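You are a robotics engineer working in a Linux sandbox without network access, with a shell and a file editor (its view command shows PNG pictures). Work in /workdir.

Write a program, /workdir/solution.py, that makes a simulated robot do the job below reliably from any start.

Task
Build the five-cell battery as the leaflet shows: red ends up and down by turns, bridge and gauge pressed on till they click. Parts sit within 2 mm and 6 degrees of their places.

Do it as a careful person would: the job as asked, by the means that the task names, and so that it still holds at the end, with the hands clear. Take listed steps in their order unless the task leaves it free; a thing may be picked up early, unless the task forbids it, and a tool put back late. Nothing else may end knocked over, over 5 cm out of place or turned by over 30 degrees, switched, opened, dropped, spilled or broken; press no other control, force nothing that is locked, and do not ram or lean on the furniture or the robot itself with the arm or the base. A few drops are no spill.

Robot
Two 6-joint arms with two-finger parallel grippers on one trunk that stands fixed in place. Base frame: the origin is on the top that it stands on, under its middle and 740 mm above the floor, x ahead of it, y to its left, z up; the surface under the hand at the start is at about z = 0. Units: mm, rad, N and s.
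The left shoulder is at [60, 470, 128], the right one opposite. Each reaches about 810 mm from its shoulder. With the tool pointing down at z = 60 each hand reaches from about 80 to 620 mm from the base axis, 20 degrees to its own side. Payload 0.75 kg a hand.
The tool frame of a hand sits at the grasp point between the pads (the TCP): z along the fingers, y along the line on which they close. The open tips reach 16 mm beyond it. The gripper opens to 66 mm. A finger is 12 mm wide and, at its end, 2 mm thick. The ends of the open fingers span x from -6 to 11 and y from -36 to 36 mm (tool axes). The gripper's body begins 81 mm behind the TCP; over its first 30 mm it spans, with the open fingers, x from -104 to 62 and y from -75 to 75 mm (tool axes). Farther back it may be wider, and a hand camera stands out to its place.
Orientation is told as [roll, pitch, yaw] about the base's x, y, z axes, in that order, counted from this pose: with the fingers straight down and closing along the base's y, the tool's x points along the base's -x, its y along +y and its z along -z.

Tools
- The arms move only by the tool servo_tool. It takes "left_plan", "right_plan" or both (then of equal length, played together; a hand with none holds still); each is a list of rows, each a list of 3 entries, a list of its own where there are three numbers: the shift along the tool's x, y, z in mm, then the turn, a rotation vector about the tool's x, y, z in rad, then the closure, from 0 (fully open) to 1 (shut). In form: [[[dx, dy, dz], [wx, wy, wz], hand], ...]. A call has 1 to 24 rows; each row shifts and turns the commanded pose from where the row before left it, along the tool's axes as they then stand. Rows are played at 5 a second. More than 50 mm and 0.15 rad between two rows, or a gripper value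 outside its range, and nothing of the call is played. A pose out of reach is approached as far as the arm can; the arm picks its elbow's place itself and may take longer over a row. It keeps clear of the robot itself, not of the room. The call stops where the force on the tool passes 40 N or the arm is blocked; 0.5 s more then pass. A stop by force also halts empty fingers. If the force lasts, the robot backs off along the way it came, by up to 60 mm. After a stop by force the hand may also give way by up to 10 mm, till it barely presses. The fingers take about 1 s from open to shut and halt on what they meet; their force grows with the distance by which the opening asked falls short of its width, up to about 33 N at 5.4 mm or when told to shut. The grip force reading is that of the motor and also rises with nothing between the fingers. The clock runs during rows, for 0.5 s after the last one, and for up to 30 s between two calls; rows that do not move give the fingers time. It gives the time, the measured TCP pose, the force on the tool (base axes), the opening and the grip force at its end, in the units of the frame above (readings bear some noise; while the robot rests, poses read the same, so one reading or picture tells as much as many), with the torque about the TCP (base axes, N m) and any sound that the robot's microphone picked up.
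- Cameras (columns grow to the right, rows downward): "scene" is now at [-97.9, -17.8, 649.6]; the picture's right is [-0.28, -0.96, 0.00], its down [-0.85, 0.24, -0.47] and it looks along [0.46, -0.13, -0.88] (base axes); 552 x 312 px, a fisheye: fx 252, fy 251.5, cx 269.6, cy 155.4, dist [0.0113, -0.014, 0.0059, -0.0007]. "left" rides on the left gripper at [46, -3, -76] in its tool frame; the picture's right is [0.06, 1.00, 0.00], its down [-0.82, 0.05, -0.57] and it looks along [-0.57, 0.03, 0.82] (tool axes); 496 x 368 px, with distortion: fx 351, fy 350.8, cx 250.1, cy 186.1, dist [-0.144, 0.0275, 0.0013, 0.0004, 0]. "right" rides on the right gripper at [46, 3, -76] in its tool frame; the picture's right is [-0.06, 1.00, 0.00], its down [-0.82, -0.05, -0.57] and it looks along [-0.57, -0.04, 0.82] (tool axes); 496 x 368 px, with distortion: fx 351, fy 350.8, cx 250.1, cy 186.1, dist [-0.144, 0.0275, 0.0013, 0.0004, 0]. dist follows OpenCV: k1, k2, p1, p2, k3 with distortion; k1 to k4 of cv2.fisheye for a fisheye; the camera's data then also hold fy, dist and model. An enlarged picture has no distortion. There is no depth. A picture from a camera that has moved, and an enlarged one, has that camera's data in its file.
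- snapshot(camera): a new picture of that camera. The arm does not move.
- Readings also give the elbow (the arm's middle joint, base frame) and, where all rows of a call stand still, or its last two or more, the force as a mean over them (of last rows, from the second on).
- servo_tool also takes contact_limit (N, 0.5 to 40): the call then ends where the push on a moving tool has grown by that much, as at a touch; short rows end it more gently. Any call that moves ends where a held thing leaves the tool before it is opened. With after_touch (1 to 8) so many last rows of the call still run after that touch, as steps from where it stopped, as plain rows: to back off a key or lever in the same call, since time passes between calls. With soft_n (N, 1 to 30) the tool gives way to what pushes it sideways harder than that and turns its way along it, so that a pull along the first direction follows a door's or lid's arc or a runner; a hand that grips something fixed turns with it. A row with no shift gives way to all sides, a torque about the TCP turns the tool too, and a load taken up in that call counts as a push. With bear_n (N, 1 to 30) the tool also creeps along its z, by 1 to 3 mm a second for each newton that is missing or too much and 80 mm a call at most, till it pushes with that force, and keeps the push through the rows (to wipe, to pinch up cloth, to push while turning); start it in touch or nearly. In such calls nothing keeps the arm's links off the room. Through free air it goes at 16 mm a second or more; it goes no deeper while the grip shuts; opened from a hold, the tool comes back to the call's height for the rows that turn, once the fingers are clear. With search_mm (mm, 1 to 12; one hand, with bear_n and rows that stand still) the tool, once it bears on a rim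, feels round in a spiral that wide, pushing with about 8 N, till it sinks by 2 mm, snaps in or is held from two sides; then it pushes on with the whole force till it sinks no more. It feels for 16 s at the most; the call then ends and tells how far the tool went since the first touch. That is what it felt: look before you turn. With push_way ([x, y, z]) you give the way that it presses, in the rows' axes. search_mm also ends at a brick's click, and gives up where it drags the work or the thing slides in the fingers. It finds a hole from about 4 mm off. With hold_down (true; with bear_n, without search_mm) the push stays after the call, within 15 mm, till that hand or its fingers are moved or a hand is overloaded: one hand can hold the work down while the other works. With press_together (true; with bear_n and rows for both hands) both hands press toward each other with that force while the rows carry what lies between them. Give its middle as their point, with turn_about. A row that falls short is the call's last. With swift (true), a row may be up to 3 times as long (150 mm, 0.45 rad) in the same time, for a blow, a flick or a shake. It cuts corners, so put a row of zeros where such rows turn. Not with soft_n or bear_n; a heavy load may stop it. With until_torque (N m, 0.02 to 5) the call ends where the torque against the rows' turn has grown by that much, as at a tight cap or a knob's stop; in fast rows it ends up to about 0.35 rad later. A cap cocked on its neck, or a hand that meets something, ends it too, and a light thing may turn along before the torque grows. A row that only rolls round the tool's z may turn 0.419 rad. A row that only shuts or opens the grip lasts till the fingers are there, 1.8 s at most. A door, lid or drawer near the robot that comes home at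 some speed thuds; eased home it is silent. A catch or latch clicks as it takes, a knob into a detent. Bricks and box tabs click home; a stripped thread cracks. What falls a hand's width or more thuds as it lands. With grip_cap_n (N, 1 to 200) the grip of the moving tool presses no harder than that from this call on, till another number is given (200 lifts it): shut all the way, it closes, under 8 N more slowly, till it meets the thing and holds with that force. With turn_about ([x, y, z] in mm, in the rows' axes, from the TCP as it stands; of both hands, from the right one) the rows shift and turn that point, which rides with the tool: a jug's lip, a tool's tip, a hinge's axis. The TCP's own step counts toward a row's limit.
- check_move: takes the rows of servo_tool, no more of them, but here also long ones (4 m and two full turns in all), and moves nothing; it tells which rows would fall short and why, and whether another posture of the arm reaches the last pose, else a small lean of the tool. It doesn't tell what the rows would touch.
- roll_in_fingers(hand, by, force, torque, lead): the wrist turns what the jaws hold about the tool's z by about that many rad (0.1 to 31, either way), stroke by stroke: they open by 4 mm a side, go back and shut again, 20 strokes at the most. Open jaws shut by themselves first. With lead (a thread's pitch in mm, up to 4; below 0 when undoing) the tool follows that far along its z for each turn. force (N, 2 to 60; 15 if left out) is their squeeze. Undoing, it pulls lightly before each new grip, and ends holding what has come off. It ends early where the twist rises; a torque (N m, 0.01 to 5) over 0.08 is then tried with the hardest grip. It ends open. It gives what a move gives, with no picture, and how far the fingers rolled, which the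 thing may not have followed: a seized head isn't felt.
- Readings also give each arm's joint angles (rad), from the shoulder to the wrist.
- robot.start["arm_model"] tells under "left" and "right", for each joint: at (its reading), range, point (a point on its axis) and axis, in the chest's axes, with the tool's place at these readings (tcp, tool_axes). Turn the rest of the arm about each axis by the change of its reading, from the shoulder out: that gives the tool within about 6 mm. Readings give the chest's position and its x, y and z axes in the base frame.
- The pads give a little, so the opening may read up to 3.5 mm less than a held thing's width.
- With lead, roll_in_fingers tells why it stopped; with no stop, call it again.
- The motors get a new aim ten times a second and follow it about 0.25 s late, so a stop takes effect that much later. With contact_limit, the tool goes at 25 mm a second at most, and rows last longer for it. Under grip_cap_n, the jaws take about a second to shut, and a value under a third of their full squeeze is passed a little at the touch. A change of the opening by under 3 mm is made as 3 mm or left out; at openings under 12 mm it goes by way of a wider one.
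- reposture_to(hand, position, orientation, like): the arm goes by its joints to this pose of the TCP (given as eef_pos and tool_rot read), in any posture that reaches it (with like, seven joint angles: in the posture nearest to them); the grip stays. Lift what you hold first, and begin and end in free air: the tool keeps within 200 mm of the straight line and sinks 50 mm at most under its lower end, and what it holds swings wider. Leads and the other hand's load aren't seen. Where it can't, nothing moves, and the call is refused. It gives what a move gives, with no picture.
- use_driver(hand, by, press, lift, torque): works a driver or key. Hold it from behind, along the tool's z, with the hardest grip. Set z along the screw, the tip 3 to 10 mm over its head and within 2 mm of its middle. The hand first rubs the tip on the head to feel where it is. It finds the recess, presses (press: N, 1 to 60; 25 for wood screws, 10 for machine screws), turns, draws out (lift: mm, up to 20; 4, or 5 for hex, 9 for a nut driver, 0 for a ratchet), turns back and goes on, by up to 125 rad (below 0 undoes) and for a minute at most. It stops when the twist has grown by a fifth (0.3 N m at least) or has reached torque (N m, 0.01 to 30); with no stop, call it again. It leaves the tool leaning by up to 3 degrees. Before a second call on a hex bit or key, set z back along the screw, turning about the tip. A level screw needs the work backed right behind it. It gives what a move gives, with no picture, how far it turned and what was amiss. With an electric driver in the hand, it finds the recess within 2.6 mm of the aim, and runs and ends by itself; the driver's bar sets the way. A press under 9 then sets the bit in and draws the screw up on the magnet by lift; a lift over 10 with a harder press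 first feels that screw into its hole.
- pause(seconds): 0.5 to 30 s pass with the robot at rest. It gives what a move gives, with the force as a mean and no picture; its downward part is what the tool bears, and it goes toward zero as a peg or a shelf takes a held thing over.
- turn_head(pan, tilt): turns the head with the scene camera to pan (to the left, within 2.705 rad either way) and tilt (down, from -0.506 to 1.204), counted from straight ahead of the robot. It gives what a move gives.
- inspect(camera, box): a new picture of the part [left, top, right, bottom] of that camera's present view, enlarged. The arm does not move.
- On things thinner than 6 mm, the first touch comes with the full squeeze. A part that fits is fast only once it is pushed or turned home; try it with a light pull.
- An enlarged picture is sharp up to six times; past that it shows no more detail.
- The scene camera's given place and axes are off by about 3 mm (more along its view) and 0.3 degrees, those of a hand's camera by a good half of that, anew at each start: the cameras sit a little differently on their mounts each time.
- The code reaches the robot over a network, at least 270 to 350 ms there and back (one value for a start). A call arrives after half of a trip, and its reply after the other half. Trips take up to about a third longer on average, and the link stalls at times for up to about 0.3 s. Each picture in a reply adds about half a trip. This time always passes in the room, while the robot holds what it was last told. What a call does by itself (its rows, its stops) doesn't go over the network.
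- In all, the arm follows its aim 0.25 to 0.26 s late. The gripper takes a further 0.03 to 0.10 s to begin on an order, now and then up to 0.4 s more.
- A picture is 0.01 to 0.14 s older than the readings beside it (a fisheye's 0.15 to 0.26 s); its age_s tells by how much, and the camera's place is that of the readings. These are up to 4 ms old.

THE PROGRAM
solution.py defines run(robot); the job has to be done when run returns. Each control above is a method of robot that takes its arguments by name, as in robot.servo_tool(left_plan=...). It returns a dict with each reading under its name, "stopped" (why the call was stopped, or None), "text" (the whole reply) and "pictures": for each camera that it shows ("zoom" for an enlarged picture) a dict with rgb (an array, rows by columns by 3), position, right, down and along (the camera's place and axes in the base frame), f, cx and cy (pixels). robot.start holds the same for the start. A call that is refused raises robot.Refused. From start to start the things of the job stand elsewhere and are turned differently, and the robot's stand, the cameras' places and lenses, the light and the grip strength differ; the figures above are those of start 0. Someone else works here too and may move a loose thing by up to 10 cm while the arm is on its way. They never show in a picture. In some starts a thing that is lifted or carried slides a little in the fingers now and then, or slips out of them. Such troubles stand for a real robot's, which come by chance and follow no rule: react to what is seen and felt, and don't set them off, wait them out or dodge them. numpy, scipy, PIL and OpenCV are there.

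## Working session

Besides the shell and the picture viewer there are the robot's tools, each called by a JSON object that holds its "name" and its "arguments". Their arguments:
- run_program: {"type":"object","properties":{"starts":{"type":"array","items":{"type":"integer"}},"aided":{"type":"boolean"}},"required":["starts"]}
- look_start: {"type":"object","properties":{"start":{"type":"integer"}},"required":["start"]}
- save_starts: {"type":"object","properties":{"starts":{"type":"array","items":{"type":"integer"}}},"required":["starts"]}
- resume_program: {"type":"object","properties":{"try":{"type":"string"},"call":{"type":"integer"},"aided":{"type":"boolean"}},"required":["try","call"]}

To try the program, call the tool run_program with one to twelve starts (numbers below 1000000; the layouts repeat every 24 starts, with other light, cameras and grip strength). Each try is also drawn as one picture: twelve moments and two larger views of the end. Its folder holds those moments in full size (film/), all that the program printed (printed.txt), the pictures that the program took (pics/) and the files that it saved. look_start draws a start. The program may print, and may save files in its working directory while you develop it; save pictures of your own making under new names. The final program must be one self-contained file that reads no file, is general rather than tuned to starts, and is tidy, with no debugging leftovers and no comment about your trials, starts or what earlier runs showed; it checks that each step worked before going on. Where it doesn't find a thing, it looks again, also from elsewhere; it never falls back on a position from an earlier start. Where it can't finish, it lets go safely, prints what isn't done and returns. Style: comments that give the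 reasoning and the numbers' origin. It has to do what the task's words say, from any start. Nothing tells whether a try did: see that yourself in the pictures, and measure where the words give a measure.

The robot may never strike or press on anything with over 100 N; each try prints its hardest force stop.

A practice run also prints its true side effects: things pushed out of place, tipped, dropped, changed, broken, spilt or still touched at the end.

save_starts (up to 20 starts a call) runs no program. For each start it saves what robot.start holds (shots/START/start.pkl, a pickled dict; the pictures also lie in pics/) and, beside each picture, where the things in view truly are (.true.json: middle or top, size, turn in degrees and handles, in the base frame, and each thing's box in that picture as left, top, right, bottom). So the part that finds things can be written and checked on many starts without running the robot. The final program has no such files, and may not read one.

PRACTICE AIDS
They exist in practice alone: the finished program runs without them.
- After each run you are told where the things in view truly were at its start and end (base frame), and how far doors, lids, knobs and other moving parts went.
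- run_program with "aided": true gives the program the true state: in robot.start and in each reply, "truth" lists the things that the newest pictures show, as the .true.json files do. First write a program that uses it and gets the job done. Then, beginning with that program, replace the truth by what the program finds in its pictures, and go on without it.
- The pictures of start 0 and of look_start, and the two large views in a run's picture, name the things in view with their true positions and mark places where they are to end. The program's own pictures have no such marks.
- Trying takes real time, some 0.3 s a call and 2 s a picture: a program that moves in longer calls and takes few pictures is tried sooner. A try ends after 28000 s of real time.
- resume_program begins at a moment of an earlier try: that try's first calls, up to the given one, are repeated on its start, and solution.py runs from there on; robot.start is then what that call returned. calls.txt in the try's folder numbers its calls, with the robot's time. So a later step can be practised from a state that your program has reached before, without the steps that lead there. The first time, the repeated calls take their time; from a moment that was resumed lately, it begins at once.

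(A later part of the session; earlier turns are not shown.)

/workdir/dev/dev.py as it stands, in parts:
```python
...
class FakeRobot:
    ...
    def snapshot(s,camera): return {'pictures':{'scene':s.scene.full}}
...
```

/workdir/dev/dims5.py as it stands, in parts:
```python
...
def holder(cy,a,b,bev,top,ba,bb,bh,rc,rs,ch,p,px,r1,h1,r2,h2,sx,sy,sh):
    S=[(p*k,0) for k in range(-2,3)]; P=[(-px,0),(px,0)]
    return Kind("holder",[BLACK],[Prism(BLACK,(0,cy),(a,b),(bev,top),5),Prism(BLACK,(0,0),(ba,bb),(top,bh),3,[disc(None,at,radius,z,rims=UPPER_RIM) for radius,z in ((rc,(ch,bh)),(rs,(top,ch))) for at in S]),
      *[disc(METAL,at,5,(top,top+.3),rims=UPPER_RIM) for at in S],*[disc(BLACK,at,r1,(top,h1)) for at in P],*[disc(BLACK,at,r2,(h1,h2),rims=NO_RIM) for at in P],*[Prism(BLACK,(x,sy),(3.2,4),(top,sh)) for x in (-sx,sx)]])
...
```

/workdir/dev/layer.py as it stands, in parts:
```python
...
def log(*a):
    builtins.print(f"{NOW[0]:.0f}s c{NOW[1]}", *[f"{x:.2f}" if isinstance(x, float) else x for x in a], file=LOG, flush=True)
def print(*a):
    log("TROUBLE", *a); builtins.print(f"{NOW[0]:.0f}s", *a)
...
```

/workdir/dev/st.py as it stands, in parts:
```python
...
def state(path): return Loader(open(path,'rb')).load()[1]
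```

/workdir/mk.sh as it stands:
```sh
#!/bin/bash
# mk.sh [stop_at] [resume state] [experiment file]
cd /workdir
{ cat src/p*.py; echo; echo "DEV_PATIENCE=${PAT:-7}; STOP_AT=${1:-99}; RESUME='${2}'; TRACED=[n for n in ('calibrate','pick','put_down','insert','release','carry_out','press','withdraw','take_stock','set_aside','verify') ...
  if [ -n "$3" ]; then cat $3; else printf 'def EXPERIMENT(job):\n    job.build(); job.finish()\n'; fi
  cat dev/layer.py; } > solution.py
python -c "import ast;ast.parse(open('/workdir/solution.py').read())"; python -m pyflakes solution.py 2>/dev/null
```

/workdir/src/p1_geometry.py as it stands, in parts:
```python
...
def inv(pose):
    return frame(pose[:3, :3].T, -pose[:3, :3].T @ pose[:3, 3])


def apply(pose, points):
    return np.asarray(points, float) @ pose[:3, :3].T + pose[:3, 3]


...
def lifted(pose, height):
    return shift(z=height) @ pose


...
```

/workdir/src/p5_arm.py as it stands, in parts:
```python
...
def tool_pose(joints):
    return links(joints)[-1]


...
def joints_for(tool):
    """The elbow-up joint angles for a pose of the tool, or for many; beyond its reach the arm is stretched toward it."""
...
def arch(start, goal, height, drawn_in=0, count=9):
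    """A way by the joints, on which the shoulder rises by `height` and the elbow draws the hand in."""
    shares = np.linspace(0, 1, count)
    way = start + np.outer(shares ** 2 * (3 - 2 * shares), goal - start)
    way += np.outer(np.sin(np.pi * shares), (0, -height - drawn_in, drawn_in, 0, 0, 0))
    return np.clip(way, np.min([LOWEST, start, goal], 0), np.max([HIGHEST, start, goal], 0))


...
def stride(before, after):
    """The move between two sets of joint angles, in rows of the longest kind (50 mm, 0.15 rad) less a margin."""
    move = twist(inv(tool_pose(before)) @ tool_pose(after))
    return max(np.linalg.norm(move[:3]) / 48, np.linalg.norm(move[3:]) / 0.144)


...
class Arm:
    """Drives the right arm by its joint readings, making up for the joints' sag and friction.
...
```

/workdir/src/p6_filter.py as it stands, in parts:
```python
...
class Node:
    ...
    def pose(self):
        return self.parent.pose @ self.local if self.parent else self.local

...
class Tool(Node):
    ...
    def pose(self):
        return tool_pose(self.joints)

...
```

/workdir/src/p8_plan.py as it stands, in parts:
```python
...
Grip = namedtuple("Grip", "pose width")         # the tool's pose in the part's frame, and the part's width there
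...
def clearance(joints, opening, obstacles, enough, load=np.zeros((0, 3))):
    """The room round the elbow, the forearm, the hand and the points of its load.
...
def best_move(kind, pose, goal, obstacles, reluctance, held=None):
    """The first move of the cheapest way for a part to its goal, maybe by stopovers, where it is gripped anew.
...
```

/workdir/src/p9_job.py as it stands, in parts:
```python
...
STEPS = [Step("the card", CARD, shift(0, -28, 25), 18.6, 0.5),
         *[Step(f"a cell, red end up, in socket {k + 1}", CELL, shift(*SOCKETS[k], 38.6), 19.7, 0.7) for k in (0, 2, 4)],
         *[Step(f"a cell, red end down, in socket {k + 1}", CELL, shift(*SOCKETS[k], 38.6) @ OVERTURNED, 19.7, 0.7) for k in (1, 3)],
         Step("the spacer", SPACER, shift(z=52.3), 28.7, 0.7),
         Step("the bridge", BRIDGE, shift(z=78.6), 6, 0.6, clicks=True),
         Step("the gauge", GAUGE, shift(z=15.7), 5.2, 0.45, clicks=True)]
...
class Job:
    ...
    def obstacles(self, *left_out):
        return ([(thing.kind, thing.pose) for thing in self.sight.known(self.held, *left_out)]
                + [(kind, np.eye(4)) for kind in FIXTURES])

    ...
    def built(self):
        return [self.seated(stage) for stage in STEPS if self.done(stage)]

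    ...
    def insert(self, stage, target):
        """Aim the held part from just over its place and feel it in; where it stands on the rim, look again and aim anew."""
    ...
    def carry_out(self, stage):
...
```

View /workdir/tmp/a.png

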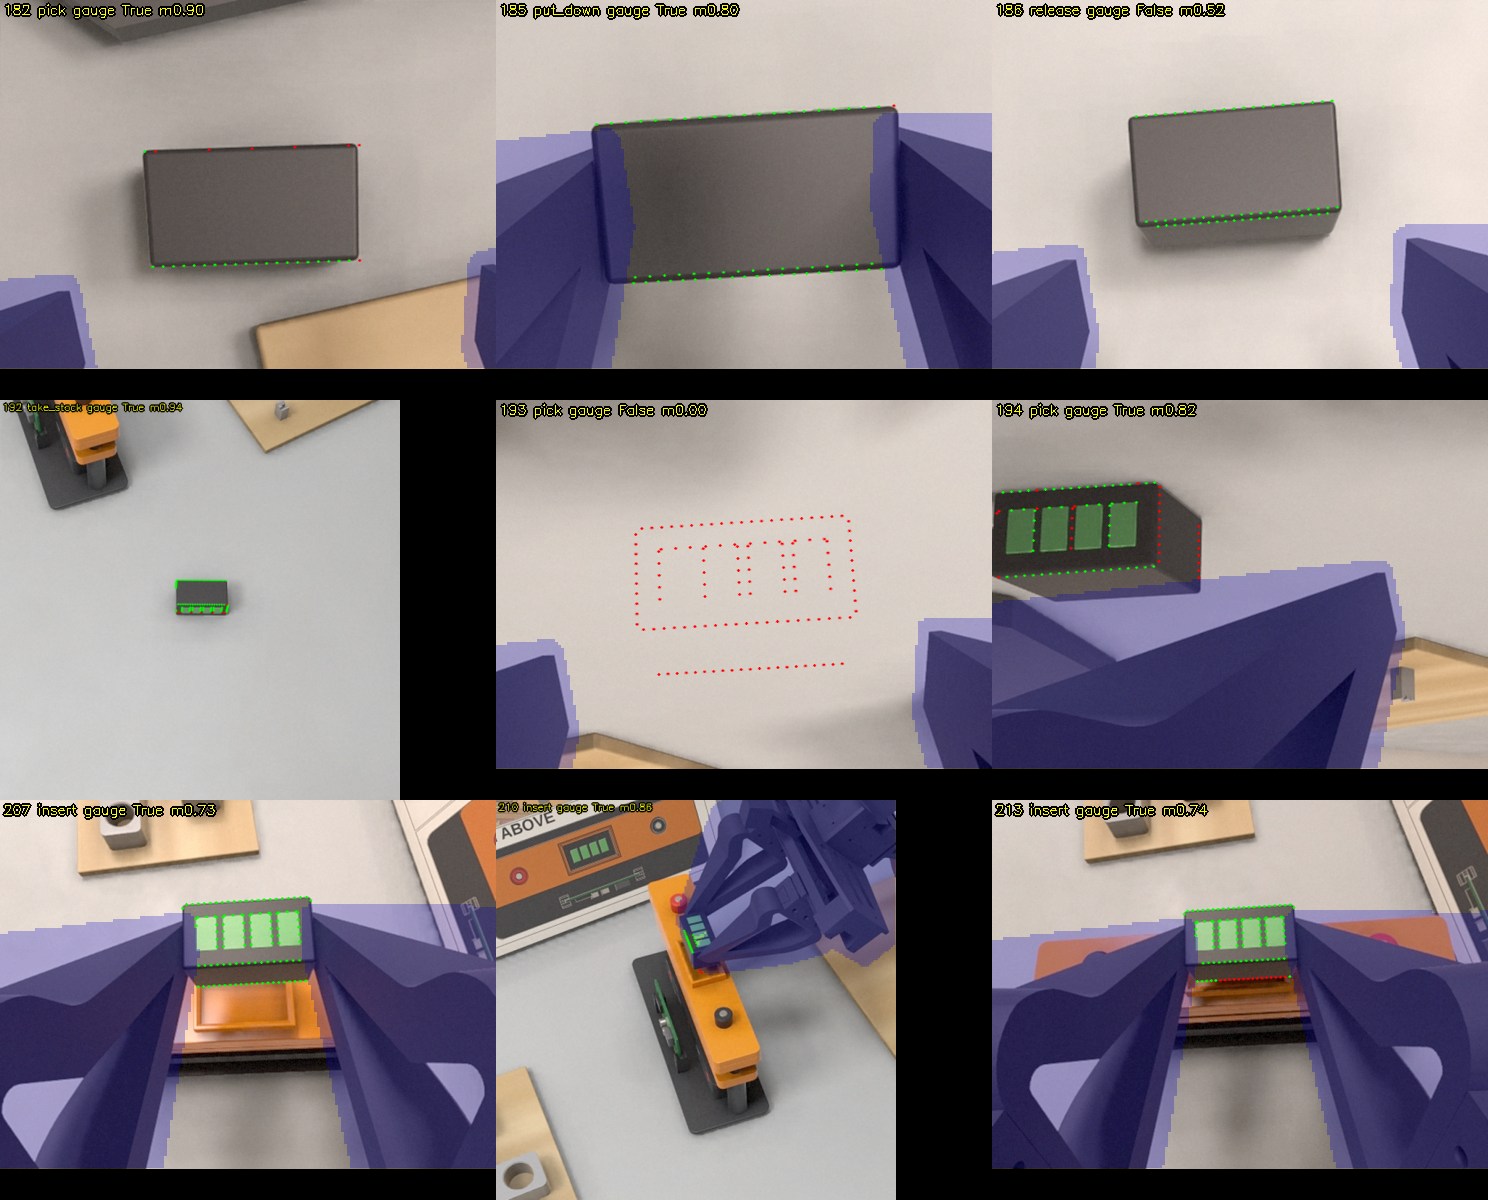

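```bash
cd /workdir/dev && cat dev.py | head -30; cat st.py; cat surv.py | head -50; cat plan.py | head -50
```

```text
import sys,pickle,json,glob,time
def load(*parts):
    for p in parts: exec(compile(open(glob.glob(f'/workdir/src/p{p}_*.py')[0]).read(),glob.glob(f'/workdir/src/p{p}_*.py')[0],'exec'),globals())
load(*[int(f.split("/p")[-1][0]) for f in sorted(glob.glob("/workdir/src/p*.py"))])
np.set_printoptions(precision=2,suppress=True,linewidth=180)
def sheet(ims,cols,out='/workdir/tmp/a.png'):
    H=max(i.shape[0] for i in ims);W=max(i.shape[1] for i in ims)
    m=np.zeros((H*((len(ims)+cols-1)//cols),W*cols,3),np.uint8)
    for k,i in enumerate(ims): m[k//cols*H:k//cols*H+i.shape[0],k%cols*W:k%cols*W+i.shape[1]]=i
    cv2.imwrite(out,m)
def overlay(pic,bodies,which=None,scale=1,gamma=0.7,text=None,crop=None):
    im=(255*(pic.rgb/255)**gamma).astype(np.uint8)[:,:,::-1].copy()
    hid=cv2.warpAffine(pic.hidden,np.array([[pic.pitch,0,0],[0,pic.pitch,0.]]),im.shape[1::-1],flags=cv2.INTER_NEAREST)>0; im[hid]=im[hid]//4*3+np.array([50,0,0],np.uint8)
    im=cv2.resize(im,None,fx=scale,fy=scale,interpolation=cv2.INTER_CUBIC)
    for i in (range(len(bodies)) if which is None else which):
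        E=visible_edges(pic,[bodies[i]]+bodies[:i]+bodies[i+1:])
        if not len(E.points): continue
        off,w=find_edges(pic,E,3)
        for k,uv in enumerate(E.pixels):
            good=w[k]>0.15 and abs(off[k])<1.2
            cv2.circle(im,tuple(np.round(((uv+.5)*scale-.5)*16).astype(int)),12,(0,255,0) if good else (0,0,255),-1,cv2.LINE_AA,4)
    if crop:
        c=(pic.pixels(apply(bodies[0][1],bodies[0][0].middle))*scale).astype(int)
        im=cv2.getRectSubPix(im,(crop,crop),(float(c[0]),float(c[1])))
    if text: cv2.putText(im,text,(3,14),0,0.45,(0,0,0),3); cv2.putText(im,text,(3,14),0,0.45,(0,255,255),1)
    return im
def truth(s):
    out={}
    for f in glob.glob(f'/workdir/shots/{s}/pics/000_*.true.json'):
        for t in json.load(open(f))['things']: out[(t['name'],tuple(t['centre']))]=t
from dev import *
import dev,pickle
class Loader(pickle.Unpickler):
    def persistent_load(s,p): return None if p=="robot" else KINDS[p[1]] if p[0]=="kind" else getattr(dev,p[1])
    def find_class(s,m,n):
        return getattr(dev,n) if hasattr(dev,n) and not m.startswith('numpy') else super().find_class(m,n)
def state(path): return Loader(open(path,'rb')).load()[1]
from dev import *
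_s=Sight.search; M=[]
def search(self,kind,*a):
    m,p=_s(self,kind,*a); M.append((kind.name,m)); return m,p
Sight.search=search
for n in map(int,sys.argv[1:]):
    t0=time.time(); r=FakeRobot(n); S=Sight(r,Arm(r)); del M[:]; S.survey(S.head)
    import re
    out=against(S.things,truth(n)).split(') '); bad=[]
    for o in out:
        v=[abs(int(x)) for x in re.findall(r'-?\d+',o)]
        if 'MISS' in o or (len(v)==5 and (max(v[:3])>10 or v[3]>8 or v[4]>7)): bad.append(o)
    print(n,f'{time.time()-t0:.0f}s',bad,' '.join(f'{k[:4]}{m:.2f}' for k,m in M if m<.85 and m>.4),flush=True)
from dev import *
SEATS=[(CARD,shift(0,-28,25))]+[(CELL,shift(x,0,38.6)) for x in (-48,0,48)]+[(CELL,shift(x,0,38.6)@OVERTURNED) for x in (-24,24)]+[(SPACER,shift(z=52.3)),(BRIDGE,shift(z=78.6)),(GAUGE,shift(z=94.3))]
def reluctance(T):
    g=off_limits(T,30); return 0 if g>6 else 4 if g>1 else np.inf
for s in map(int,sys.argv[1:]):
    P=pickle.load(open(f'/workdir/tmp/surv{s}.pkl','rb'))[:13]; H=P[3]; done=set(); out=[]; t0=time.time()
    for kind,seat in SEATS:
        goal=H@seat
        obs=lambda i:[(k,P[j]) for j,k in enumerate(KINDS) if j!=i]+[(k,np.eye(4)) for k in FIXTURES]
        c=[i for i,k in enumerate(KINDS) if k is kind and i not in done]
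        if kind is CELL:
            best=max(P[i][2,2]*seat[2,2] for i in c); c=[i for i in c if P[i][2,2]*seat[2,2]>best-0.5]
        i=min(c,key=lambda i:best_move(kind,P[i],goal,obs(i),reluctance).cost) if len(c)>1 else c[0]; txt=kind.name[:2]+':'
        for n in range(5):
            m=best_move(kind,P[i],goal,obs(i),reluctance)
            if m.grip is None: txt+='NONE'; break
            T=skewed(P[i],m.skew)@m.grip.pose; gap=clearance(joints_for(T),m.grip.width+5,obs(i),10)
            txt+=f"{'>' if n else ''}{m.cost-3:.0f}"+(f"/{np.degrees(np.arccos(-T[2,2])):.0f}d" if T[2,2]>-.98 else '')+(f'g{gap:.1f}' if gap<3 else '')+(f's{m.skew}' if m.skew else '')
            m2=best_move(kind,P[i],goal,obs(i),reluctance,m.grip)
            T=m2.target@m.grip.pose
            if T[2,2]>-.98: txt+=f"-{np.degrees(np.arccos(-T[2,2])):.0f}d"
            P[i]=m2.target
            if m2.final: break
        P[i]=goal; done.add(i); out.append(txt)
    print(s,f'{time.time()-t0:.0f}s',' '.join(out),flush=True)
```

```bash
cd /workdir/dev && cat > ../tmp/nfw.py <<'E'
import sys; sys.path.insert(0,'/workdir/dev')
from st import *
j=state('/workdir/runs/026_start26/state_c198.pkl')
part=j.held
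m=best_move(part.kind,part.pose,j.holder.pose@STEPS[3].seat,j.obstacles(part),lambda t:0,Grip(inv(part.local),18))
print(m.target[:3,3],m.final)
tool=lifted(m.target,35)@inv(part.local)
start,goal=j.tool.joints,joints_for(tool)
print(start,goal)
load=apply(part.local,part.kind.skin)
for h,d in product((0,.1,.2,.35,.5),(0,.3)):
    way=arch(start,goal,h,d,12+int(3*stride(start,goal)))
    g=np.array([clearance(q,17,j.obstacles(),25,load) for q in way]); k=g.argmin()
    who=min(j.obstacles(),key=lambda o:clearance(way[k],17,[o],25,load))
    print(h,d,g.min().round(1),k,len(g),who[0].name,tool_pose(way[k])[:3,3].round(), g[0].round(),g[-1].round())
E
python ../tmp/nfw.py
```

```text
[ 140.04 -210.03    9.1 ] False
[ 1.41  0.57  1.34  0.01  1.21 -0.27] [ 1.35 -0.08  2.28  0.    0.94 -1.28]
0 0 -6.1 16 31 mast [135. -90.  65.] 6.0 25.0
0 0.3 -2.6 4 31 mast [135. -14.  74.] 6.0 25.0
0.1 0 -5.2 15 31 mast [137. -74. 105.] 6.0 25.0
0.1 0.3 -2.8 4 31 mast [135. -12.  93.] 6.0 25.0
0.2 0 -4.5 15 31 mast [137. -74. 145.] 6.0 25.0
0.2 0.3 -2.9 4 31 mast [136. -11. 112.] 6.0 25.0
0.35 0 -1.5 13 31 mast [137. -59. 208.] 6.0 25.0
0.35 0.3 -3.0 4 31 mast [136. -11. 140.] 6.0 25.0
0.5 0 -1.6 5 31 mast [141.  13. 175.] 6.0 25.0
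0.5 0.3 -36.8 19 31 wall [ 113. -211.  203.] 6.0 25.0
```

```bash
cd /workdir && awk '$1+0>=520' runs/026_start32/log.txt | grep -v -E "STATE|offsets" | cut -c1-160; grep -E "hand holder" runs/026_start32/log.txt | cut -c1-110 | awk -F'moved' '{split($2,a,"]"); gsub(/\[/,"",a[1]); n=split(a[1],v," "); if (v[1]^2+v[2]^2>2) print}'
```

```text
520s c362     follow n5 at [ 227. -517.   31.] err [-0.2  0.5  0.1] dq [ 6  1 -1 -5  3 10] F [1.1, -0.4, 3.1] w 50.60
523s c364     follow n4 at [ 227. -517.   66.] err [ 0.2 -0.3  0.7] dq [ -5  -7   2   3  -3 -13] F [1.2, -0.1, -3.1] w 33.00
523s c364 DO insert the gauge @[ 311. -246.   94.] up[0. 0. 1.]
528s c365     follow n17 at [ 311. -242.  141.] err [-1.4 -2.1 -2. ] dq [ 3 -5 12 -9 -6  0] F [-1.9, -2.9, -1.5] w 33.00
528s c366   #163 head holder True m0.85 q0.71 n1 moved [ 2.7 -1.6  4.4] [ 0.4 -0.1 -0.3] sig [1.  0.7 1.2]
528s c366   #164 head bridge True m0.98 q0.97 n1 moved [ 1.8 -1.6  2.9] [-0.  -0.4  0. ] sig [0.9 0.7 1.2]
528s c366   #165 head gauge True m0.78 q0.92 n24 moved [ 6.5 -4.8 -8.1] [-0.1  0.1 -0.3] sig [1.8 2.8 3. ]
528s c367   #166 hand holder True m0.89 q0.89 n1 moved [-0.1 -0.2 -0.4] [-0.4  0.   0.1] sig [1.7 1.7 1.5]
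528s c367   #167 hand bridge True m0.96 q0.94 n1 moved [ 0.1  0.5 -0.4] [-0.1  0.2 -0.1] sig [0.5 0.4 1. ]
528s c367   #168 hand gauge True m0.98 q0.97 n1 moved [-0.1  0.3 -0.4] [-1.5  0.   0.3] sig [0.7 1.  1.9]
532s c368     follow n4 at [ 314. -241.  121.] err [ 0.6 -0.7  0.1] dq [-2  2 -3 -1  5 -1] F [0.8, 0.1, 2.1] w 33.00
532s c369   #169 head holder True m0.84 q0.69 n1 moved [ 2.8 -1.4  4.4] [ 0.4 -0.1 -0.4] sig [1.  0.8 1.2]
532s c369   #170 head bridge True m0.97 q0.95 n1 moved [ 1.9 -1.5  2.9] [-0.1 -0.4 -0. ] sig [0.9 0.7 1.2]
532s c369   #171 head gauge True m0.85 q0.92 n1 moved [ 5.6 -3.8 -7.9] [-0.1  0.1 -0.3] sig [0.9 0.8 1.5]
532s c370   #172 hand holder True m0.91 q0.91 n1 moved [ 0.1 -0.2  0.3] [-0.4 -0.   0.1] sig [0.6 0.5 0.7]
532s c370   #173 hand bridge True m0.95 q0.94 n1 moved [0.  0.3 0.1] [0.5 0.  0.1] sig [0.3 0.3 0.6]
532s c370   #174 hand gauge True m0.87 q0.74 n1 moved [ 0.   0.6 -0.9] [0.2 0.  0.1] sig [0.3 0.4 0.8]
535s c371     follow n2 at [ 314. -241.  117.] err [ 1.  -0.4  0.5] dq [-4  5 -8  1 10 -1] F [1.0, 0.0, 2.2] w 33.00
537s c372     follow n2 at [ 313. -240.  116.] err [ 0.1 -0.2 -0.3] dq [ 0  2 -1 -1  2 -4] F [3.6, 2.9, -0.2] w 33.00
537s c372 NOTE aim [ 0.02 -0.33  7.43]
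538s c373     follow n2 at [ 313. -240.  115.] err [0.3 0.5 0.6] dq [ 0  0 -2  2  0 -6] F [0.8, -0.2, 0.6] w 33.00
540s c374     follow n2 at [ 313. -240.  115.] err [0.4 0.2 1.7] dq [-2 -1 -5  3  6 -5] F [-1.6, 0.4, 9.2] w 33.00
540s c374 NOTE wiggle 5.79
544s c375     follow n18 at [ 313. -240.  115.] err [-0.4  0.5  1.6] dq [ 1 -2 -3  2  5 -3] F [-0.7, -0.1, 0.1] w 33.00
546s c376     follow n2 at [ 313. -240.  114.] err [-0.2  0.6  2.6] dq [ 0 -4 -4  3  6 -5] F [-2.4, 0.4, 14.0] w 33.00
546s c376 NOTE wiggle 5.48
550s c377     follow n18 at [ 314. -240.  112.] err [0.6 0.4 0.7] dq [-2  2 -5  3  4 -8] F [0.1, 0.4, -0.3] w 33.00
552s c378     follow n2 at [ 313. -240.  111.] err [0.5 0.5 1.5] dq [-2  0 -6  3  6 -7] F [0.3, 2.1, 8.7] w 33.00
552s c378 NOTE height 2.68 [0.56 0.48 2.69]
553s c379     follow n2 at [ 313. -240.  111.] err [0.5 0.5 2.3] dq [ -2  -4  -3   5   2 -10] F [0.7, 0.4, 12.6] w 33.00
555s c380     follow n3 at [ 313. -240.  111.] err [0.4 0.6 4.6] dq [-1 -8 -7  3  8 -8] F [-2.7, -2.7, 15.5] w 33.00
556s c381 TEXT servo_tool ['heard: snap']
556s c381     follow n3 at [ 313. -240.  110.] err [0.2 0.9 6.3] dq [ -1 -11  -9   4  13  -8] F [-2.8, -1.8, 20.6] w 33.00
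556s c381 DO release
558s c382     follow n2 at [ 313. -240.  111.] err [ 0.  -0.1  0.3] dq [ 0 -1  0  0  1  0] F [-1.1, -0.3, -2.5] w 33.00
561s c384     follow n5 at [ 313. -241.  156.] err [ 0.1 -0.4  0.4] dq [-1 -3  2  0 -2 -3] F [-1.3, 0.1, -2.8] w 41.00
561s c384 DO verify the gauge gauge@[ 311. -245.   96.] up[-0. -0.  1.]
561s c385   #175 head holder True m0.85 q0.71 n1 moved [ 1.4 -1.1  4. ] [ 0.5 -0.1 -0.5] sig [1.3 1.2 1.1]
561s c385   #176 head bridge True m0.97 q0.98 n1 moved [ 1.  -1.4  2.7] [-0.2 -0.2  0. ] sig [1.  0.9 1.2]
561s c385   #177 head gauge True m0.88 q0.92 n1 moved [-1.5  1.1 -1.2] [-0.3 -0.7 -0.2] sig [1.7 1.6 1.9]
561s c386   #178 hand holder True m0.93 q0.93 n1 moved [-0.3  0.5 -0.2] [-0.3  0.1 -0.1] sig [0.7 0.6 0.6]
561s c386   #179 hand bridge True m0.93 q0.87 n1 moved [-0.1  0.2 -0.2] [ 0.2  0.1 -0. ] sig [0.3 0.2 0.5]
561s c386   #180 hand gauge True m0.98 q0.97 n1 moved [ 0.2 -0.6 -0.8] [2.5 0.2 0. ] sig [1.  0.7 1.3]
561s c386 NOTE seat error [-0.06  0.    0.79  0.03 -0.   -0.  ]
561s c386 DO withdraw
567s c387     follow n17 at [ 304. -478.  262.] err [-0.8 -0.2  2.3] dq [ -7  -7  -2   8   1 -12] F [-0.4, -0.1, -2.6] w 41.00
567s c387 TROUBLE The battery is built; bridge and gauge have clicked.
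567s c387 END real 653.36 cpu 61.23
37s c22   #14 hand holder True m0.97 q0.97 n1 moved [ 1.3 -1.3 -1.9] [-1.5 -0.1 -1.9] sig [14.9 14.9  6.8]
234s c166   #67 hand holder True m0.96 q0.95 n1 moved [ 1.3 -1.9  0.6] [-0.3  0.   0.6] sig [2.2 3.  1.9]
293s c201   #85 hand holder True m0.93 q0.93 n1 moved [-1.   1.4 -0.5] [-0.   0.   0.1] sig [1.8 1.5 1.4]
```

```bash
cd /workdir && grep -E "holder|DO insert" runs/026_start32/log.txt | cut -c1-130 | head -24
```

```text
1s c10   #3 head holder True m0.94 q0.88 n1 moved [-2.3  1.3 -3.6] [0.6 0.6 0.1] sig [20.5 20.4  2.2]
37s c21   #13 head holder True m0.89 q0.82 n1 moved [-3.4  1.8 -4.8] [ 0.6  0.6 -0.1] sig [1.3 0.8 2. ]
37s c22   #14 hand holder True m0.97 q0.97 n1 moved [ 1.3 -1.3 -1.9] [-1.5 -0.1 -1.9] sig [14.9 14.9  6.8]
42s c24   #15 head holder True m0.93 q0.87 n1 moved [-3.1  1.6 -4.3] [ 0.5  0.5 -0. ] sig [1.3 0.7 2. ]
42s c25   #16 hand holder True m0.86 q0.86 n1 moved [-0.2 -0.5  0.1] [-0.1  0.6 -0. ] sig [2.6 2.7 1.8]
49s c27   #17 head holder True m0.86 q0.77 n1 moved [-3.1  1.8 -4.7] [ 0.6  0.4 -0.1] sig [1.2 0.7 1.9]
49s c28   #18 hand holder True m0.96 q0.95 n1 moved [-0.2  0.   0. ] [-0.3  0.1 -0.1] sig [2.6 2.5 1.9]
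73s c58 DO insert the card @[ 304. -206.   25.] up[-0.  0.  1.]
77s c60   #21 head holder True m0.91 q0.85 n1 moved [-3.4  1.8 -5.1] [ 0.4  0.5 -0. ] sig [1.2 0.6 1.9]
77s c61   #23 hand holder True m0.96 q0.96 n1 moved [-0.1 -0.7 -0.5] [-0.3  0.1  0.1] sig [1.8 1.5 2. ]
80s c63   #25 head holder True m0.91 q0.83 n1 moved [-3.4  1.9 -5.1] [ 0.4  0.5 -0. ] sig [1.2 0.8 1.8]
80s c64   #27 hand holder True m0.97 q0.97 n1 moved [ 0.2 -0.1 -0.6] [-0. -0.  0.] sig [0.5 0.5 1.4]
103s c80   #29 head holder True m0.92 q0.84 n1 moved [-3.6  1.9 -5. ] [ 0.5  0.6 -0. ] sig [1.5 1.2 1.8]
103s c81   #31 hand holder True m0.97 q0.97 n1 moved [ 0.2  0.1 -0.1] [-0.  -0.2 -0.1] sig [0.6 0.6 1.2]
120s c90 DO insert a cell, red end up, in socket 1 @[ 352. -233.   39.] up[-0.  0.  1.]
124s c92   #35 head holder True m0.92 q0.86 n1 moved [-2.4  1.6 -3.9] [ 0.5  0.5 -0. ] sig [1.1 0.6 1.7]
124s c93   #37 hand holder True m0.97 q0.97 n1 moved [-0.7  0.1  0.3] [ 0.  -0.1 -0.1] sig [1.3 1.2 1.3]
127s c95   #39 head holder True m0.92 q0.85 n1 moved [-3.3  1.7 -4.9] [0.5 0.6 0. ] sig [1.2 0.8 1.7]
127s c96   #41 hand holder True m0.96 q0.95 n1 moved [ 0.2 -0.3 -0.2] [-0.  -0.2 -0.1] sig [0.5 0.5 0.9]
160s c119   #43 head holder True m0.92 q0.85 n1 moved [-3.5  1.7 -4.6] [0.5 0.5 0.2] sig [1.4 1.1 1.6]
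160s c120   #45 hand holder True m0.98 q0.98 n1 moved [-0.2  0.1 -0.1] [-0.  -0.2 -0.1] sig [0.6 0.6 0.8]
176s c128 DO insert a cell, red end up, in socket 3 @[ 304. -235.   39.] up[-0.  0.  1.]
179s c130   #49 head holder True m0.88 q0.79 n1 moved [-2.5  1.5 -4. ] [ 0.5  0.5 -0. ] sig [1.  0.6 1.5]
179s c131   #51 hand holder True m0.91 q0.91 n1 moved [ 0.1 -0.6  0. ] [-0.1 -0.1 -0.1] sig [1.3 1.4 1.3]
```

```bash
cd /workdir && grep -E "DO (insert|verify)" runs/026_start32/log.txt | cut -c1-130; awk '$1+0>=228 && $1+0<=300' runs/026_start32/log.txt | grep -E "holder|follow|NOTE|DO" | cut -c1-140
```

```text
73s c58 DO insert the card @[ 304. -206.   25.] up[-0.  0.  1.]
103s c79 DO verify the card card@[ 304. -205.   26.] up[-0.   -0.01  1.  ]
120s c90 DO insert a cell, red end up, in socket 1 @[ 352. -233.   39.] up[-0.  0.  1.]
160s c118 DO verify a cell, red end up, in socket 1 cell@[ 352. -232.   38.] up[-0.   -0.01  1.  ]
176s c128 DO insert a cell, red end up, in socket 3 @[ 304. -235.   39.] up[-0.  0.  1.]
208s c151 DO verify a cell, red end up, in socket 3 cell@[ 303. -235.   38.] up[0. 0. 1.]
226s c163 DO insert a cell, red end up, in socket 5 @[ 256. -238.   39.] up[-0.  0.  1.]
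264s c186 DO verify a cell, red end up, in socket 5 cell@[ 263. -250.   39.] up[-0.  0.  1.]
286s c198 DO insert a cell, red end down, in socket 2 @[ 334. -241.   39.] up[ 0. -0. -1.]
327s c225 DO verify a cell, red end down, in socket 2 cell@[ 334. -241.   40.] up[-0.  0. -1.]
343s c235 DO insert a cell, red end down, in socket 4 @[ 286. -248.   39.] up[ 0. -0. -1.]
386s c264 DO verify a cell, red end down, in socket 4 cell@[ 287. -248.   39.] up[ 0.  0. -1.]
404s c274 DO insert the spacer @[ 310. -245.   52.] up[0. 0. 1.]
458s c311 DO verify the spacer spacer@[ 311. -245.   53.] up[0. 0. 1.]
475s c321 DO insert the bridge @[ 311. -246.   79.] up[0. 0. 1.]
502s c339 DO verify the bridge bridge@[ 311. -246.   78.] up[-0.   -0.01  1.  ]
523s c364 DO insert the gauge @[ 311. -246.   94.] up[0. 0. 1.]
561s c384 DO verify the gauge gauge@[ 311. -245.   96.] up[-0. -0.  1.]
234s c164     follow n23 at [ 239. -247.  103.] err [-2.8 -5.5 -3.6] dq [  5   1   6  26  12 -17] F [0.8, 1.3, 2.1] w 17.00
234s c165   #65 head holder True m0.89 q0.87 n9 moved [-11.3   9.   -7. ] [ 0.1 -0.1  5.2] sig [1.  0.6 1.5]
234s c166   #67 hand holder True m0.96 q0.95 n1 moved [ 1.3 -1.9  0.6] [-0.3  0.   0.6] sig [2.2 3.  1.9]
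238s c167     follow n6 at [ 248. -252.   89.] err [-0.1  1.2  2.9] dq [ -2 -12  -4   8  -3 -14] F [0.5, 3.5, -1.1] w 17.00
238s c168   #69 head holder True m0.95 q0.91 n1 moved [-4.6  2.7 -7. ] [0.3 0.3 0.1] sig [1.2 0.9 1.5]
238s c169   #71 hand holder True m0.95 q0.95 n1 moved [ 0.  -0.3  0.7] [-0.2  0.  -0.1] sig [0.7 0.8 0.9]
240s c170     follow n2 at [ 248. -252.   83.] err [0.1 1.5 0.4] dq [-1  0 -3 -2 -3 -8] F [0.1, 0.2, 2.0] w 17.00
242s c171     follow n2 at [ 248. -254.   82.] err [-0.1 -0.7 -0.4] dq [ 0 -1  1  2  0  4] F [0.9, 2.0, -0.7] w 17.00
242s c171 NOTE aim [-0.6   0.34 21.75]
243s c172     follow n2 at [ 248. -252.   79.] err [ 0.2  0.8 -0.9] dq [-3  3 -1 -2 -7  2] F [-0.5, -0.3, 3.5] w 17.00
245s c173     follow n2 at [ 248. -253.   79.] err [-0.2  0.2  0.3] dq [-1 -4  2 -1 -5  0] F [-0.3, 1.1, 2.4] w 17.00
246s c174     follow n2 at [ 248. -253.   78.] err [0.1 0.3 1.4] dq [-1 -7  0  1 -1 -8] F [-3.7, -2.6, 7.5] w 17.00
248s c175     follow n2 at [ 248. -253.   75.] err [ 0.1  0.3 -0.9] dq [ 0  6 -1 -3  0  9] F [-0.5, 0.8, 1.7] w 17.00
249s c176     follow n2 at [ 248. -254.   73.] err [-0.2 -0.3 -1.2] dq [ 3  5  3 -6  2 14] F [0.9, 1.6, -0.1] w 17.00
250s c177     follow n2 at [ 248. -254.   70.] err [-0.1 -1.  -1.1] dq [-1  2  0  6  0 -7] F [-1.0, -1.6, 1.5] w 17.00
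252s c178     follow n2 at [ 248. -254.   68.] err [-0.2 -0.2 -0.8] dq [-2  0  0  4 -4 -9] F [-0.7, 0.3, 2.0] w 17.00
253s c179     follow n2 at [ 248. -254.   66.] err [-0.2 -0.5 -0.4] dq [ -3  -2   0   7  -4 -13] F [0.9, 1.3, 1.0] w 17.00
255s c180     follow n2 at [ 248. -254.   64.] err [ 0.  -0.5 -0.9] dq [-2  2  0  3 -1 -6] F [-2.0, -0.2, 1.9] w 17.00
256s c181     follow n2 at [ 248. -254.   61.] err [-0.1 -0.1 -1.4] dq [ 1  8 -2  3  2 -2] F [-0.7, 0.0, 2.5] w 17.00
258s c182     follow n2 at [ 248. -254.   60.] err [-0.1 -0.3 -0.1] dq [ 1  1  1 -2  2  4] F [-5.0, -2.2, 7.3] w 17.00
259s c183     follow n2 at [ 248. -254.   60.] err [ 0.1 -0.   1. ] dq [ 1 -3  0  1  3 -5] F [-4.5, -6.0, 11.2] w 17.00
259s c183 NOTE height -0.07 [-0.18 -0.26 -0.07]
259s c183 DO release
260s c184     follow n2 at [ 248. -254.   60.] err [ 0.1 -0.   0.3] dq [ 0 -1 -1  1  0 -4] F [0.2, 0.0, 0.9] w 17.00
264s c186     follow n5 at [ 212. -257.   88.] err [-0.2  1.   1.7] dq [ 0 -4 -5  6  3 -2] F [0.4, 0.1, -3.0] w 25.00
264s c186 DO verify a cell, red end up, in socket 5 cell@[ 263. -250.   39.] up[-0.  0.  1.]
264s c187   #73 head holder True m0.94 q0.89 n1 moved [-3.7  2.7 -5.6] [0.5 0.5 0.6] sig [1.4 1.2 1.5]
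264s c188   #77 hand holder True m0.92 q0.87 n1 moved [ 1.2 -0.2  1.2] [-0.2 -0.2  0.1] sig [0.7 0.8 0.7]
264s c188 NOTE seat error [ 0.23  0.21 -0.46 -0.   -0.    0.  ]
264s c188 DO carry_out a cell, red end down, in socket 2
264s c188 DO pick cell@[316. -14.  38.] up[ 0.02 -0.   -1.  ] cost 3.4 skew 0 w18 at [  0.  -0. -16.] dir [ 0. -0.  1.]
274s c190     follow n24 at [320.  -8. 114.] err [ 1.9 -0.7 -2.6] dq [-2  6 -2 -4  0  5] F [-3.3, -5.5, -1.5] w 33.90
277s c192     follow n4 at [319.  -9.  87.] err [ 1.1  0.1 -2.6] dq [ 0  4  2 -6 -6  3] F [0.7, 1.8, 1.9] w 33.90
279s c194     follow n2 at [318.  -8.  92.] err [0.  1.  1.4] dq [ 1  0 -5 -1  1 -4] F [-3.6, -4.6, -1.6] w 33.90
280s c195     follow n2 at [318.  -9.  92.] err [0.1 0.9 1.4] dq [ 1  1 -7 -1  4  0] F [0.2, 0.0, 0.2] w 33.90
282s c196     follow n6 at [317. -10.  71.] err [-1.  -0.3 -1.2] dq [ 2 -3 10 -1 -8  2] F [0.2, 1.4, 1.5] w 33.90
286s c198     follow n4 at [316. -11.  96.] err [-0.4 -0.3 -5.4] dq [ 0 10  0  0  1  1] F [-0.3, -0.1, -2.8] w 17.00
286s c198 DO insert a cell, red end down, in socket 2 @[ 334. -241.   39.] up[ 0. -0. -1.]
293s c199     follow n19 at [ 335. -237.  115.] err [-1.6 -0.3  1.3] dq [ 0 -9  7  5 -3  2] F [-2.8, -2.7, -1.4] w 17.00
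293s c200   #83 head holder True m0.84 q0.70 n1 moved [ 2.8 -1.4  4.1] [ 0.1 -0.3 -0.3] sig [0.9 0.6 1.4]
293s c201   #85 hand holder True m0.93 q0.93 n1 moved [-1.   1.4 -0.5] [-0.   0.   0.1] sig [1.8 1.5 1.4]
296s c202     follow n4 at [ 338. -237.   93.] err [0.5 1.6 1.7] dq [  0   3 -10   6   9  -1] F [0.7, 0.7, 1.8] w 17.00
296s c203   #87 head holder True m0.82 q0.66 n1 moved [ 3.  -1.6  4.5] [ 0.1 -0.3 -0.3] sig [1.  0.8 1.4]
296s c204   #89 hand holder True m0.90 q0.90 n1 moved [ 0.  -0.2 -0.2] [-0.2 -0.1  0.1] sig [0.7 0.6 0.9]
298s c205     follow n2 at [ 338. -238.   86.] err [ 0.8  1.  -0.2] dq [-1  6 -8  3  6 -6] F [0.7, 1.1, 0.7] w 17.00
300s c206     follow n2 at [ 338. -238.   89.] err [0.8 0.6 1.9] dq [ 0 -3 -4 -1  1  4] F [3.7, 2.7, -0.3] w 17.00
```

```bash
cd /workdir && awk '$1+0>=208 && $1+0<=234' runs/026_start32/log.txt | grep -v -E "offsets" | cut -c1-140; ls runs/026_start32 runs/026_start32/film | head -50; sed -n 150,166p runs/026_start32/calls.txt | cut -c1-200
```

```text
208s c151     follow n5 at [ 306. -231.  114.] err [-0.  -0.  -0.6] dq [ 0  2 -1  1  2 -5] F [-0.2, 0.0, -2.2] w 25.00
208s c151 DO verify a cell, red end up, in socket 3 cell@[ 303. -235.   38.] up[0. 0. 1.]
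208s c152   #57 head holder True m0.86 q0.75 n1 moved [-1.8  3.3 -3.8] [0.4 0.5 0.4] sig [1.4 1.1 1.5]
208s c152   #58 head cell None m0.00 q0.00 n0 moved [0. 0. 0.] [0. 0. 0.] sig [1.2 1.  1.5]
208s c152   #59 head cell True m0.92 q0.86 n1 moved [ 5.3 -2.7  8.3] [ 0.2 -0.2 -0.1] sig [1.9 1.7 2.1]
208s c153   #60 hand holder True m0.94 q0.94 n1 moved [ 0.   0.8 -0.4] [ 0.1 -0.   0.1] sig [0.8 0.7 0.8]
208s c153   #61 hand cell None m0.00 q0.00 n0 moved [0. 0. 0.] [0. 0. 0.] sig [0.4 0.4 0.8]
208s c153   #62 hand cell True m0.98 q0.97 n1 moved [0.4 0.8 1.5] [-0.  -0.4  0. ] sig [1.  0.8 1.5]
208s c153 NOTE seat error [-0.23  0.06 -0.49  0.   -0.01 -0.  ]
208s c153 STATE c153 after call 153
208s c153 DO carry_out a cell, red end up, in socket 5
208s c153 DO pick cell@[ 281. -110.   18.] up[-0.16 -0.98  0.1 ] cost 8.5 skew 0 w18 at [-0. -3. 18.] dir [-0.  -0.8 -0.6]
213s c154     follow n10 at [ 277. -160.   70.] err [ 1.1 -1.9 -2.4] dq [ -2   4   1 -16  -1  13] F [1.4, 0.5, 1.9] w 33.90
213s c155   #63 hand cell True m0.99 q0.99 n1 moved [-0.1 -1.9 -1.3] [5.8 3.3 0.1] sig [3.2 1.9 3.1]
216s c156     follow n5 at [ 284. -151.   44.] err [ 1.5 -1.2  0.2] dq [-3 -1  1 -5 -3  3] F [0.6, 0.2, 1.1] w 33.90
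216s c157   #64 hand cell True m0.96 q0.93 n1 moved [-0.2 -0.5 -1.4] [ 0.4  0.2 -0.1] sig [1.  1.3 1.8]
218s c158     follow n2 at [ 282. -148.   45.] err [-1.2  1.5  1.2] dq [  6  -3   1  11  -4 -13] F [0.0, -0.5, 0.0] w 33.90
219s c159     follow n2 at [ 283. -150.   44.] err [ 0.4 -0.3  0.3] dq [-4  0  0  6  5 -5] F [-2.3, -1.7, 1.2] w 33.90
222s c160     follow n5 at [ 286. -139.   29.] err [1.2 0.6 0.1] dq [ -2   3  -7 -15   4  11] F [-1.5, -2.7, 0.8] w 33.90
223s c161     follow n2 at [ 285. -139.   31.] err [0.3 0.3 2. ] dq [ 1 -5  1  3 -2 -2] F [3.1, 2.6, -0.9] w 33.90
226s c163     follow n4 at [ 283. -139.   66.] err [-1.3 -0.7 -0.3] dq [ 3 -4  7  6 -7 -6] F [0.0, 0.1, -3.8] w 17.00
226s c163 DO insert a cell, red end up, in socket 5 @[ 256. -238.   39.] up[-0.  0.  1.]
234s c164     follow n23 at [ 239. -247.  103.] err [-2.8 -5.5 -3.6] dq [  5   1   6  26  12 -17] F [0.8, 1.3, 2.1] w 17.00
234s c165   #65 head holder True m0.89 q0.87 n9 moved [-11.3   9.   -7. ] [ 0.1 -0.1  5.2] sig [1.  0.6 1.5]
234s c165   #66 head cell None m0.00 q0.00 n0 moved [0. 0. 0.] [0. 0. 0.] sig [2.5 3.6 3.5]
234s c166   #67 hand holder True m0.96 q0.95 n1 moved [ 1.3 -1.9  0.6] [-0.3  0.   0.6] sig [2.2 3.  1.9]
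234s c166   #68 hand cell True m0.96 q0.97 n1 moved [-0.3  0.8 -1.1] [ 1.1  0.4 -0.1] sig [1.  2.9 2.6]
runs/026_start32:
calls.txt
film
film.png
log.txt
pics
printed.txt
shots.pkl
solution.py
state_c120.pkl
state_c153.pkl
state_c188.pkl
state_c227.pkl
state_c266.pkl
state_c28.pkl
state_c313.pkl
state_c341.pkl
state_c386.pkl
state_c81.pkl

runs/026_start32/film:
00_0s.png
01_21s.png
02_54s.png
03_83s.png
04_109s.png
05_139s.png
06_186s.png
07_234s.png
08_293s.png
09_362s.png
10_470s.png
11_567s.png
150 205.9 s servo_tool
151 207.9 s servo_tool
152 208.3 s inspect
153 208.9 s inspect
154 213.4 s servo_tool
155 213.8 s inspect
156 216.0 s servo_tool
157 216.3 s inspect
158 218.0 s servo_tool
159 219.4 s servo_tool
160 221.5 s servo_tool
161 222.9 s servo_tool
162 224.3 s servo_tool
163 226.1 s servo_tool
164 234.0 s servo_tool
165 234.3 s inspect
166 235.3 s inspect
```

```bash
cd /workdir && cat > tmp/e_hold.py <<'E'
def EXPERIMENT(job):
    play=Arm.play
    def truth():
        r=job.arm.robot.snapshot(camera="scene")
        t=[x for x in r["truth"] if x["name"]=="cell holder"]
        log("TRUTH",[(x.get("centre"),x.get("yaw_deg",x.get("turn"))) for x in t] if t else None, "gap", clearance(job.tool.joints, job.arm.opening, [(t.kind,t.pose) for t in [job.holder]+job.built()], 60))
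    def p(self,aims,**o):
        play(self,aims,**o); truth()
    Arm.play=p
    truth()
    job.carry_out(STEPS[3])
E
./mk.sh 99 /workdir/runs/026_start32/state_c153.pkl tmp/e_hold.py; python - <<'E'
import json,glob
print(json.load(open(glob.glob('/workdir/shots/0/pics/000_scene.true.json')[0]))['things'][0])
E
```

```text
{'name': 'cell holder', 'centre': [273.0, -145.0, 39.0], 'size': [164.0, 60.0, 78.0], 'yaw': -166.0, 'tilt': 0, 'foot_top_z': [0.0, 78.0], 'box': [257, 109, 299, 168]}
```

{"name": "resume_program", "arguments": {"try": "026_start32", "call": 153, "aided": true}}

```text
start 32: the program ran to its end; ended at 279 s after 61 calls; force stops 0; side effects: none; picture: runs/027_start32/film.png
truly, at the start (base frame, mm): cell holder middle [306.0, -229.0, 39.0], turned -178.0 degrees; green protection card middle [218.0, -429.0, 25.0], turned -90.0 degrees; purple lithium cell middle [261.0, -37.0, 39.0], turned -94.0 degrees; purple lithium cell middle [264.0, 13.0, 39.0], turned -94.0 degrees; purple lithium cell middle [315.0, -66.0, 39.0], turned -94.0 degrees; purple lithium cell middle [318.0, -16.0, 39.0], turned -94.0 degrees; purple lithium cell middle [286.0, -113.0, 15.0], turned 174.0 degrees; orange cell spacer middle [280.0, -468.0, 11.0], turned -90.0 degrees; orange contact bridge middle [337.0, -413.0, 18.0], turned 89.0 degrees; charge gauge module middle [221.0, -519.0, 15.0], turned -90.0 degrees; blue workshop t-shirt middle [328.0, 258.0, 44.0], its own corners (two of the hem, then the upper outer ends) [[422.0, 266.0, 4.0], [318.0, 238.0, 2.0], [408.0, 386.0, 12.0], [397.0, 198.0, 1.0]], the middle of its top edge [217.0, 290.0, 4.0], 12% lying open; lamp test box middle [485.0, 685.0, 48.0], turned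 -90.0 degrees; pack parts board middle [285.0, -468.0, 10.0], turned -90.0 degrees; yellow test lead middle [305.0, 689.0, 3.0]; blue test lead middle [230.0, 689.0, 3.0]; yellow banana plug middle [325.0, 790.0, 6.0], turned -1.0 degrees
truly, at the end (base frame, mm): cell holder middle [307.0, -237.0, 39.0], turned -172.0 degrees; green protection card middle [304.0, -215.0, 25.0], turned -172.0 degrees; purple lithium cell middle [308.0, -245.0, 39.0], turned -101.0 degrees; purple lithium cell middle [264.0, 13.0, 39.0], turned -94.0 degrees; purple lithium cell middle [356.0, -239.0, 39.0], turned -145.0 degrees; purple lithium cell middle [318.0, -16.0, 39.0], turned -94.0 degrees; purple lithium cell middle [260.0, -251.0, 39.0], turned -163.0 degrees; orange cell spacer middle [279.0, -468.0, 11.0], turned -90.0 degrees; orange contact bridge middle [337.0, -413.0, 18.0], turned 88.0 degrees; charge gauge module middle [220.0, -517.0, 15.0], turned -90.0 degrees; pack parts board middle [284.0, -467.0, 10.0], turned -90.0 degrees; cell rack board middle [288.0, -39.0, 11.0], turned -94.0 degrees; blue workshop t-shirt middle [328.0, 258.0, 44.0], its own corners (two of the hem, then the upper outer ends) [[422.0, 266.0, 4.0], [318.0, 238.0, 2.0], [408.0, 386.0, 12.0], [397.0, 198.0, 1.0]], the middle of its top edge [217.0, 290.0, 4.0], 12% lying open; lamp test box middle [485.0, 685.0, 48.0], turned -90.0 degrees; yellow test lead middle [305.0, 689.0, 3.0]; battery leaflet middle [547.0, -165.0, 133.0], turned -95.0 degrees
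```

```bash
cd /workdir && grep -E "TRUTH|follow|DO" runs/027_start32/log.txt | cut -c1-130 | head -30
```

```text
0s c154 TRUTH [([306.0, -231.0, 39.0], None)] gap 29.64
0s c154 DO carry_out a cell, red end up, in socket 5
0s c154 DO pick cell@[ 281. -110.   18.] up[-0.16 -0.98  0.1 ] cost 8.5 skew 0 w18 at [-0. -3. 18.] dir [-0.  -0.8 -0.6]
214s c156 TRUTH [([306.0, -231.0, 39.0], None)] gap 15.69
214s c156     follow n10 at [ 277. -160.   70.] err [ 0.6 -1.9 -2.6] dq [ -2   6  -3 -22   7  14] F [1.0, 0.4, 2.3] w 33.90
217s c159 TRUTH [([306.0, -231.0, 39.0], None)] gap 10.82
217s c159     follow n5 at [ 286. -151.   44.] err [ 2.8 -1.7 -0.2] dq [ -4  -1   2   1 -10  -3] F [1.2, 0.2, 1.4] w 33.90
219s c162 TRUTH [([306.0, -231.0, 39.0], None)] gap 12.32
219s c162     follow n2 at [ 282. -149.   45.] err [-0.5  0.6  1. ] dq [ 1 -2 -2 -7  4  5] F [-2.1, -1.1, -1.0] w 33.90
222s c164 TRUTH [([306.0, -231.0, 39.0], None)] gap 7.63
222s c164     follow n5 at [ 285. -139.   30.] err [-0.   0.5  0.9] dq [-1 -1 -2 -3  5  6] F [-1.8, -2.3, 2.1] w 33.90
224s c166 TRUTH [([306.0, -231.0, 39.0], None)] gap 6.88
226s c168 TRUTH [([306.0, -231.0, 39.0], None)] gap 18.36
226s c168     follow n4 at [ 285. -135.   67.] err [0.1 1.4 1.3] dq [ 3 -1  0 12 -5 -9] F [-0.8, 0.4, -2.4] w 17.00
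226s c168 DO insert a cell, red end up, in socket 5 @[ 256. -238.   39.] up[-0.  0.  1.]
234s c170 TRUTH [([307.0, -237.0, 39.0], None)] gap 21.43
234s c170     follow n23 at [ 239. -247.  100.] err [-3.6 -5.6 -5.2] dq [  3   0   7  33   3 -25] F [0.2, 0.6, 0.9] w 17.00
238s c174 TRUTH [([307.0, -237.0, 39.0], None)] gap 14.20
238s c174     follow n6 at [ 244. -251.   89.] err [0.6 1.3 4. ] dq [  1 -11  -3  -2   4   0] F [0.8, 3.7, -0.7] w 17.00
241s c178 TRUTH [([307.0, -237.0, 39.0], None)] gap 8.64
241s c178     follow n2 at [ 243. -252.   83.] err [-0.3  0.3  1.2] dq [ 4 -1 -2  2  7 -7] F [-0.2, 0.7, 2.5] w 17.00
243s c180 TRUTH [([307.0, -237.0, 39.0], None)] gap 6.58
243s c180     follow n2 at [ 244. -253.   79.] err [ 0.1 -0.5 -0.6] dq [0 3 0 2 1 0] F [-0.7, 1.4, 0.9] w 17.00
245s c182 TRUTH [([307.0, -237.0, 39.0], None)] gap 6.68
245s c182     follow n2 at [ 244. -253.   78.] err [ 0.5 -0.   0.8] dq [ 0  0 -1 -1  4  1] F [-2.8, -0.5, 6.1] w 17.00
247s c184 TRUTH [([307.0, -237.0, 39.0], None)] gap 5.96
247s c184     follow n2 at [ 244. -252.   77.] err [1.  0.6 1.3] dq [-1 -1 -1 -7  3  2] F [-4.5, -3.3, 10.7] w 17.00
252s c186 TRUTH [([306.0, -237.0, 39.0], None)] gap 5.14
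252s c186     follow n18 at [ 244. -252.   77.] err [0.6 1.2 0.7] dq [-6 -3 -4  3 -7 -3] F [-0.3, -2.0, -0.7] w 17.00
254s c188 TRUTH [([306.0, -237.0, 39.0], None)] gap 5.48
```

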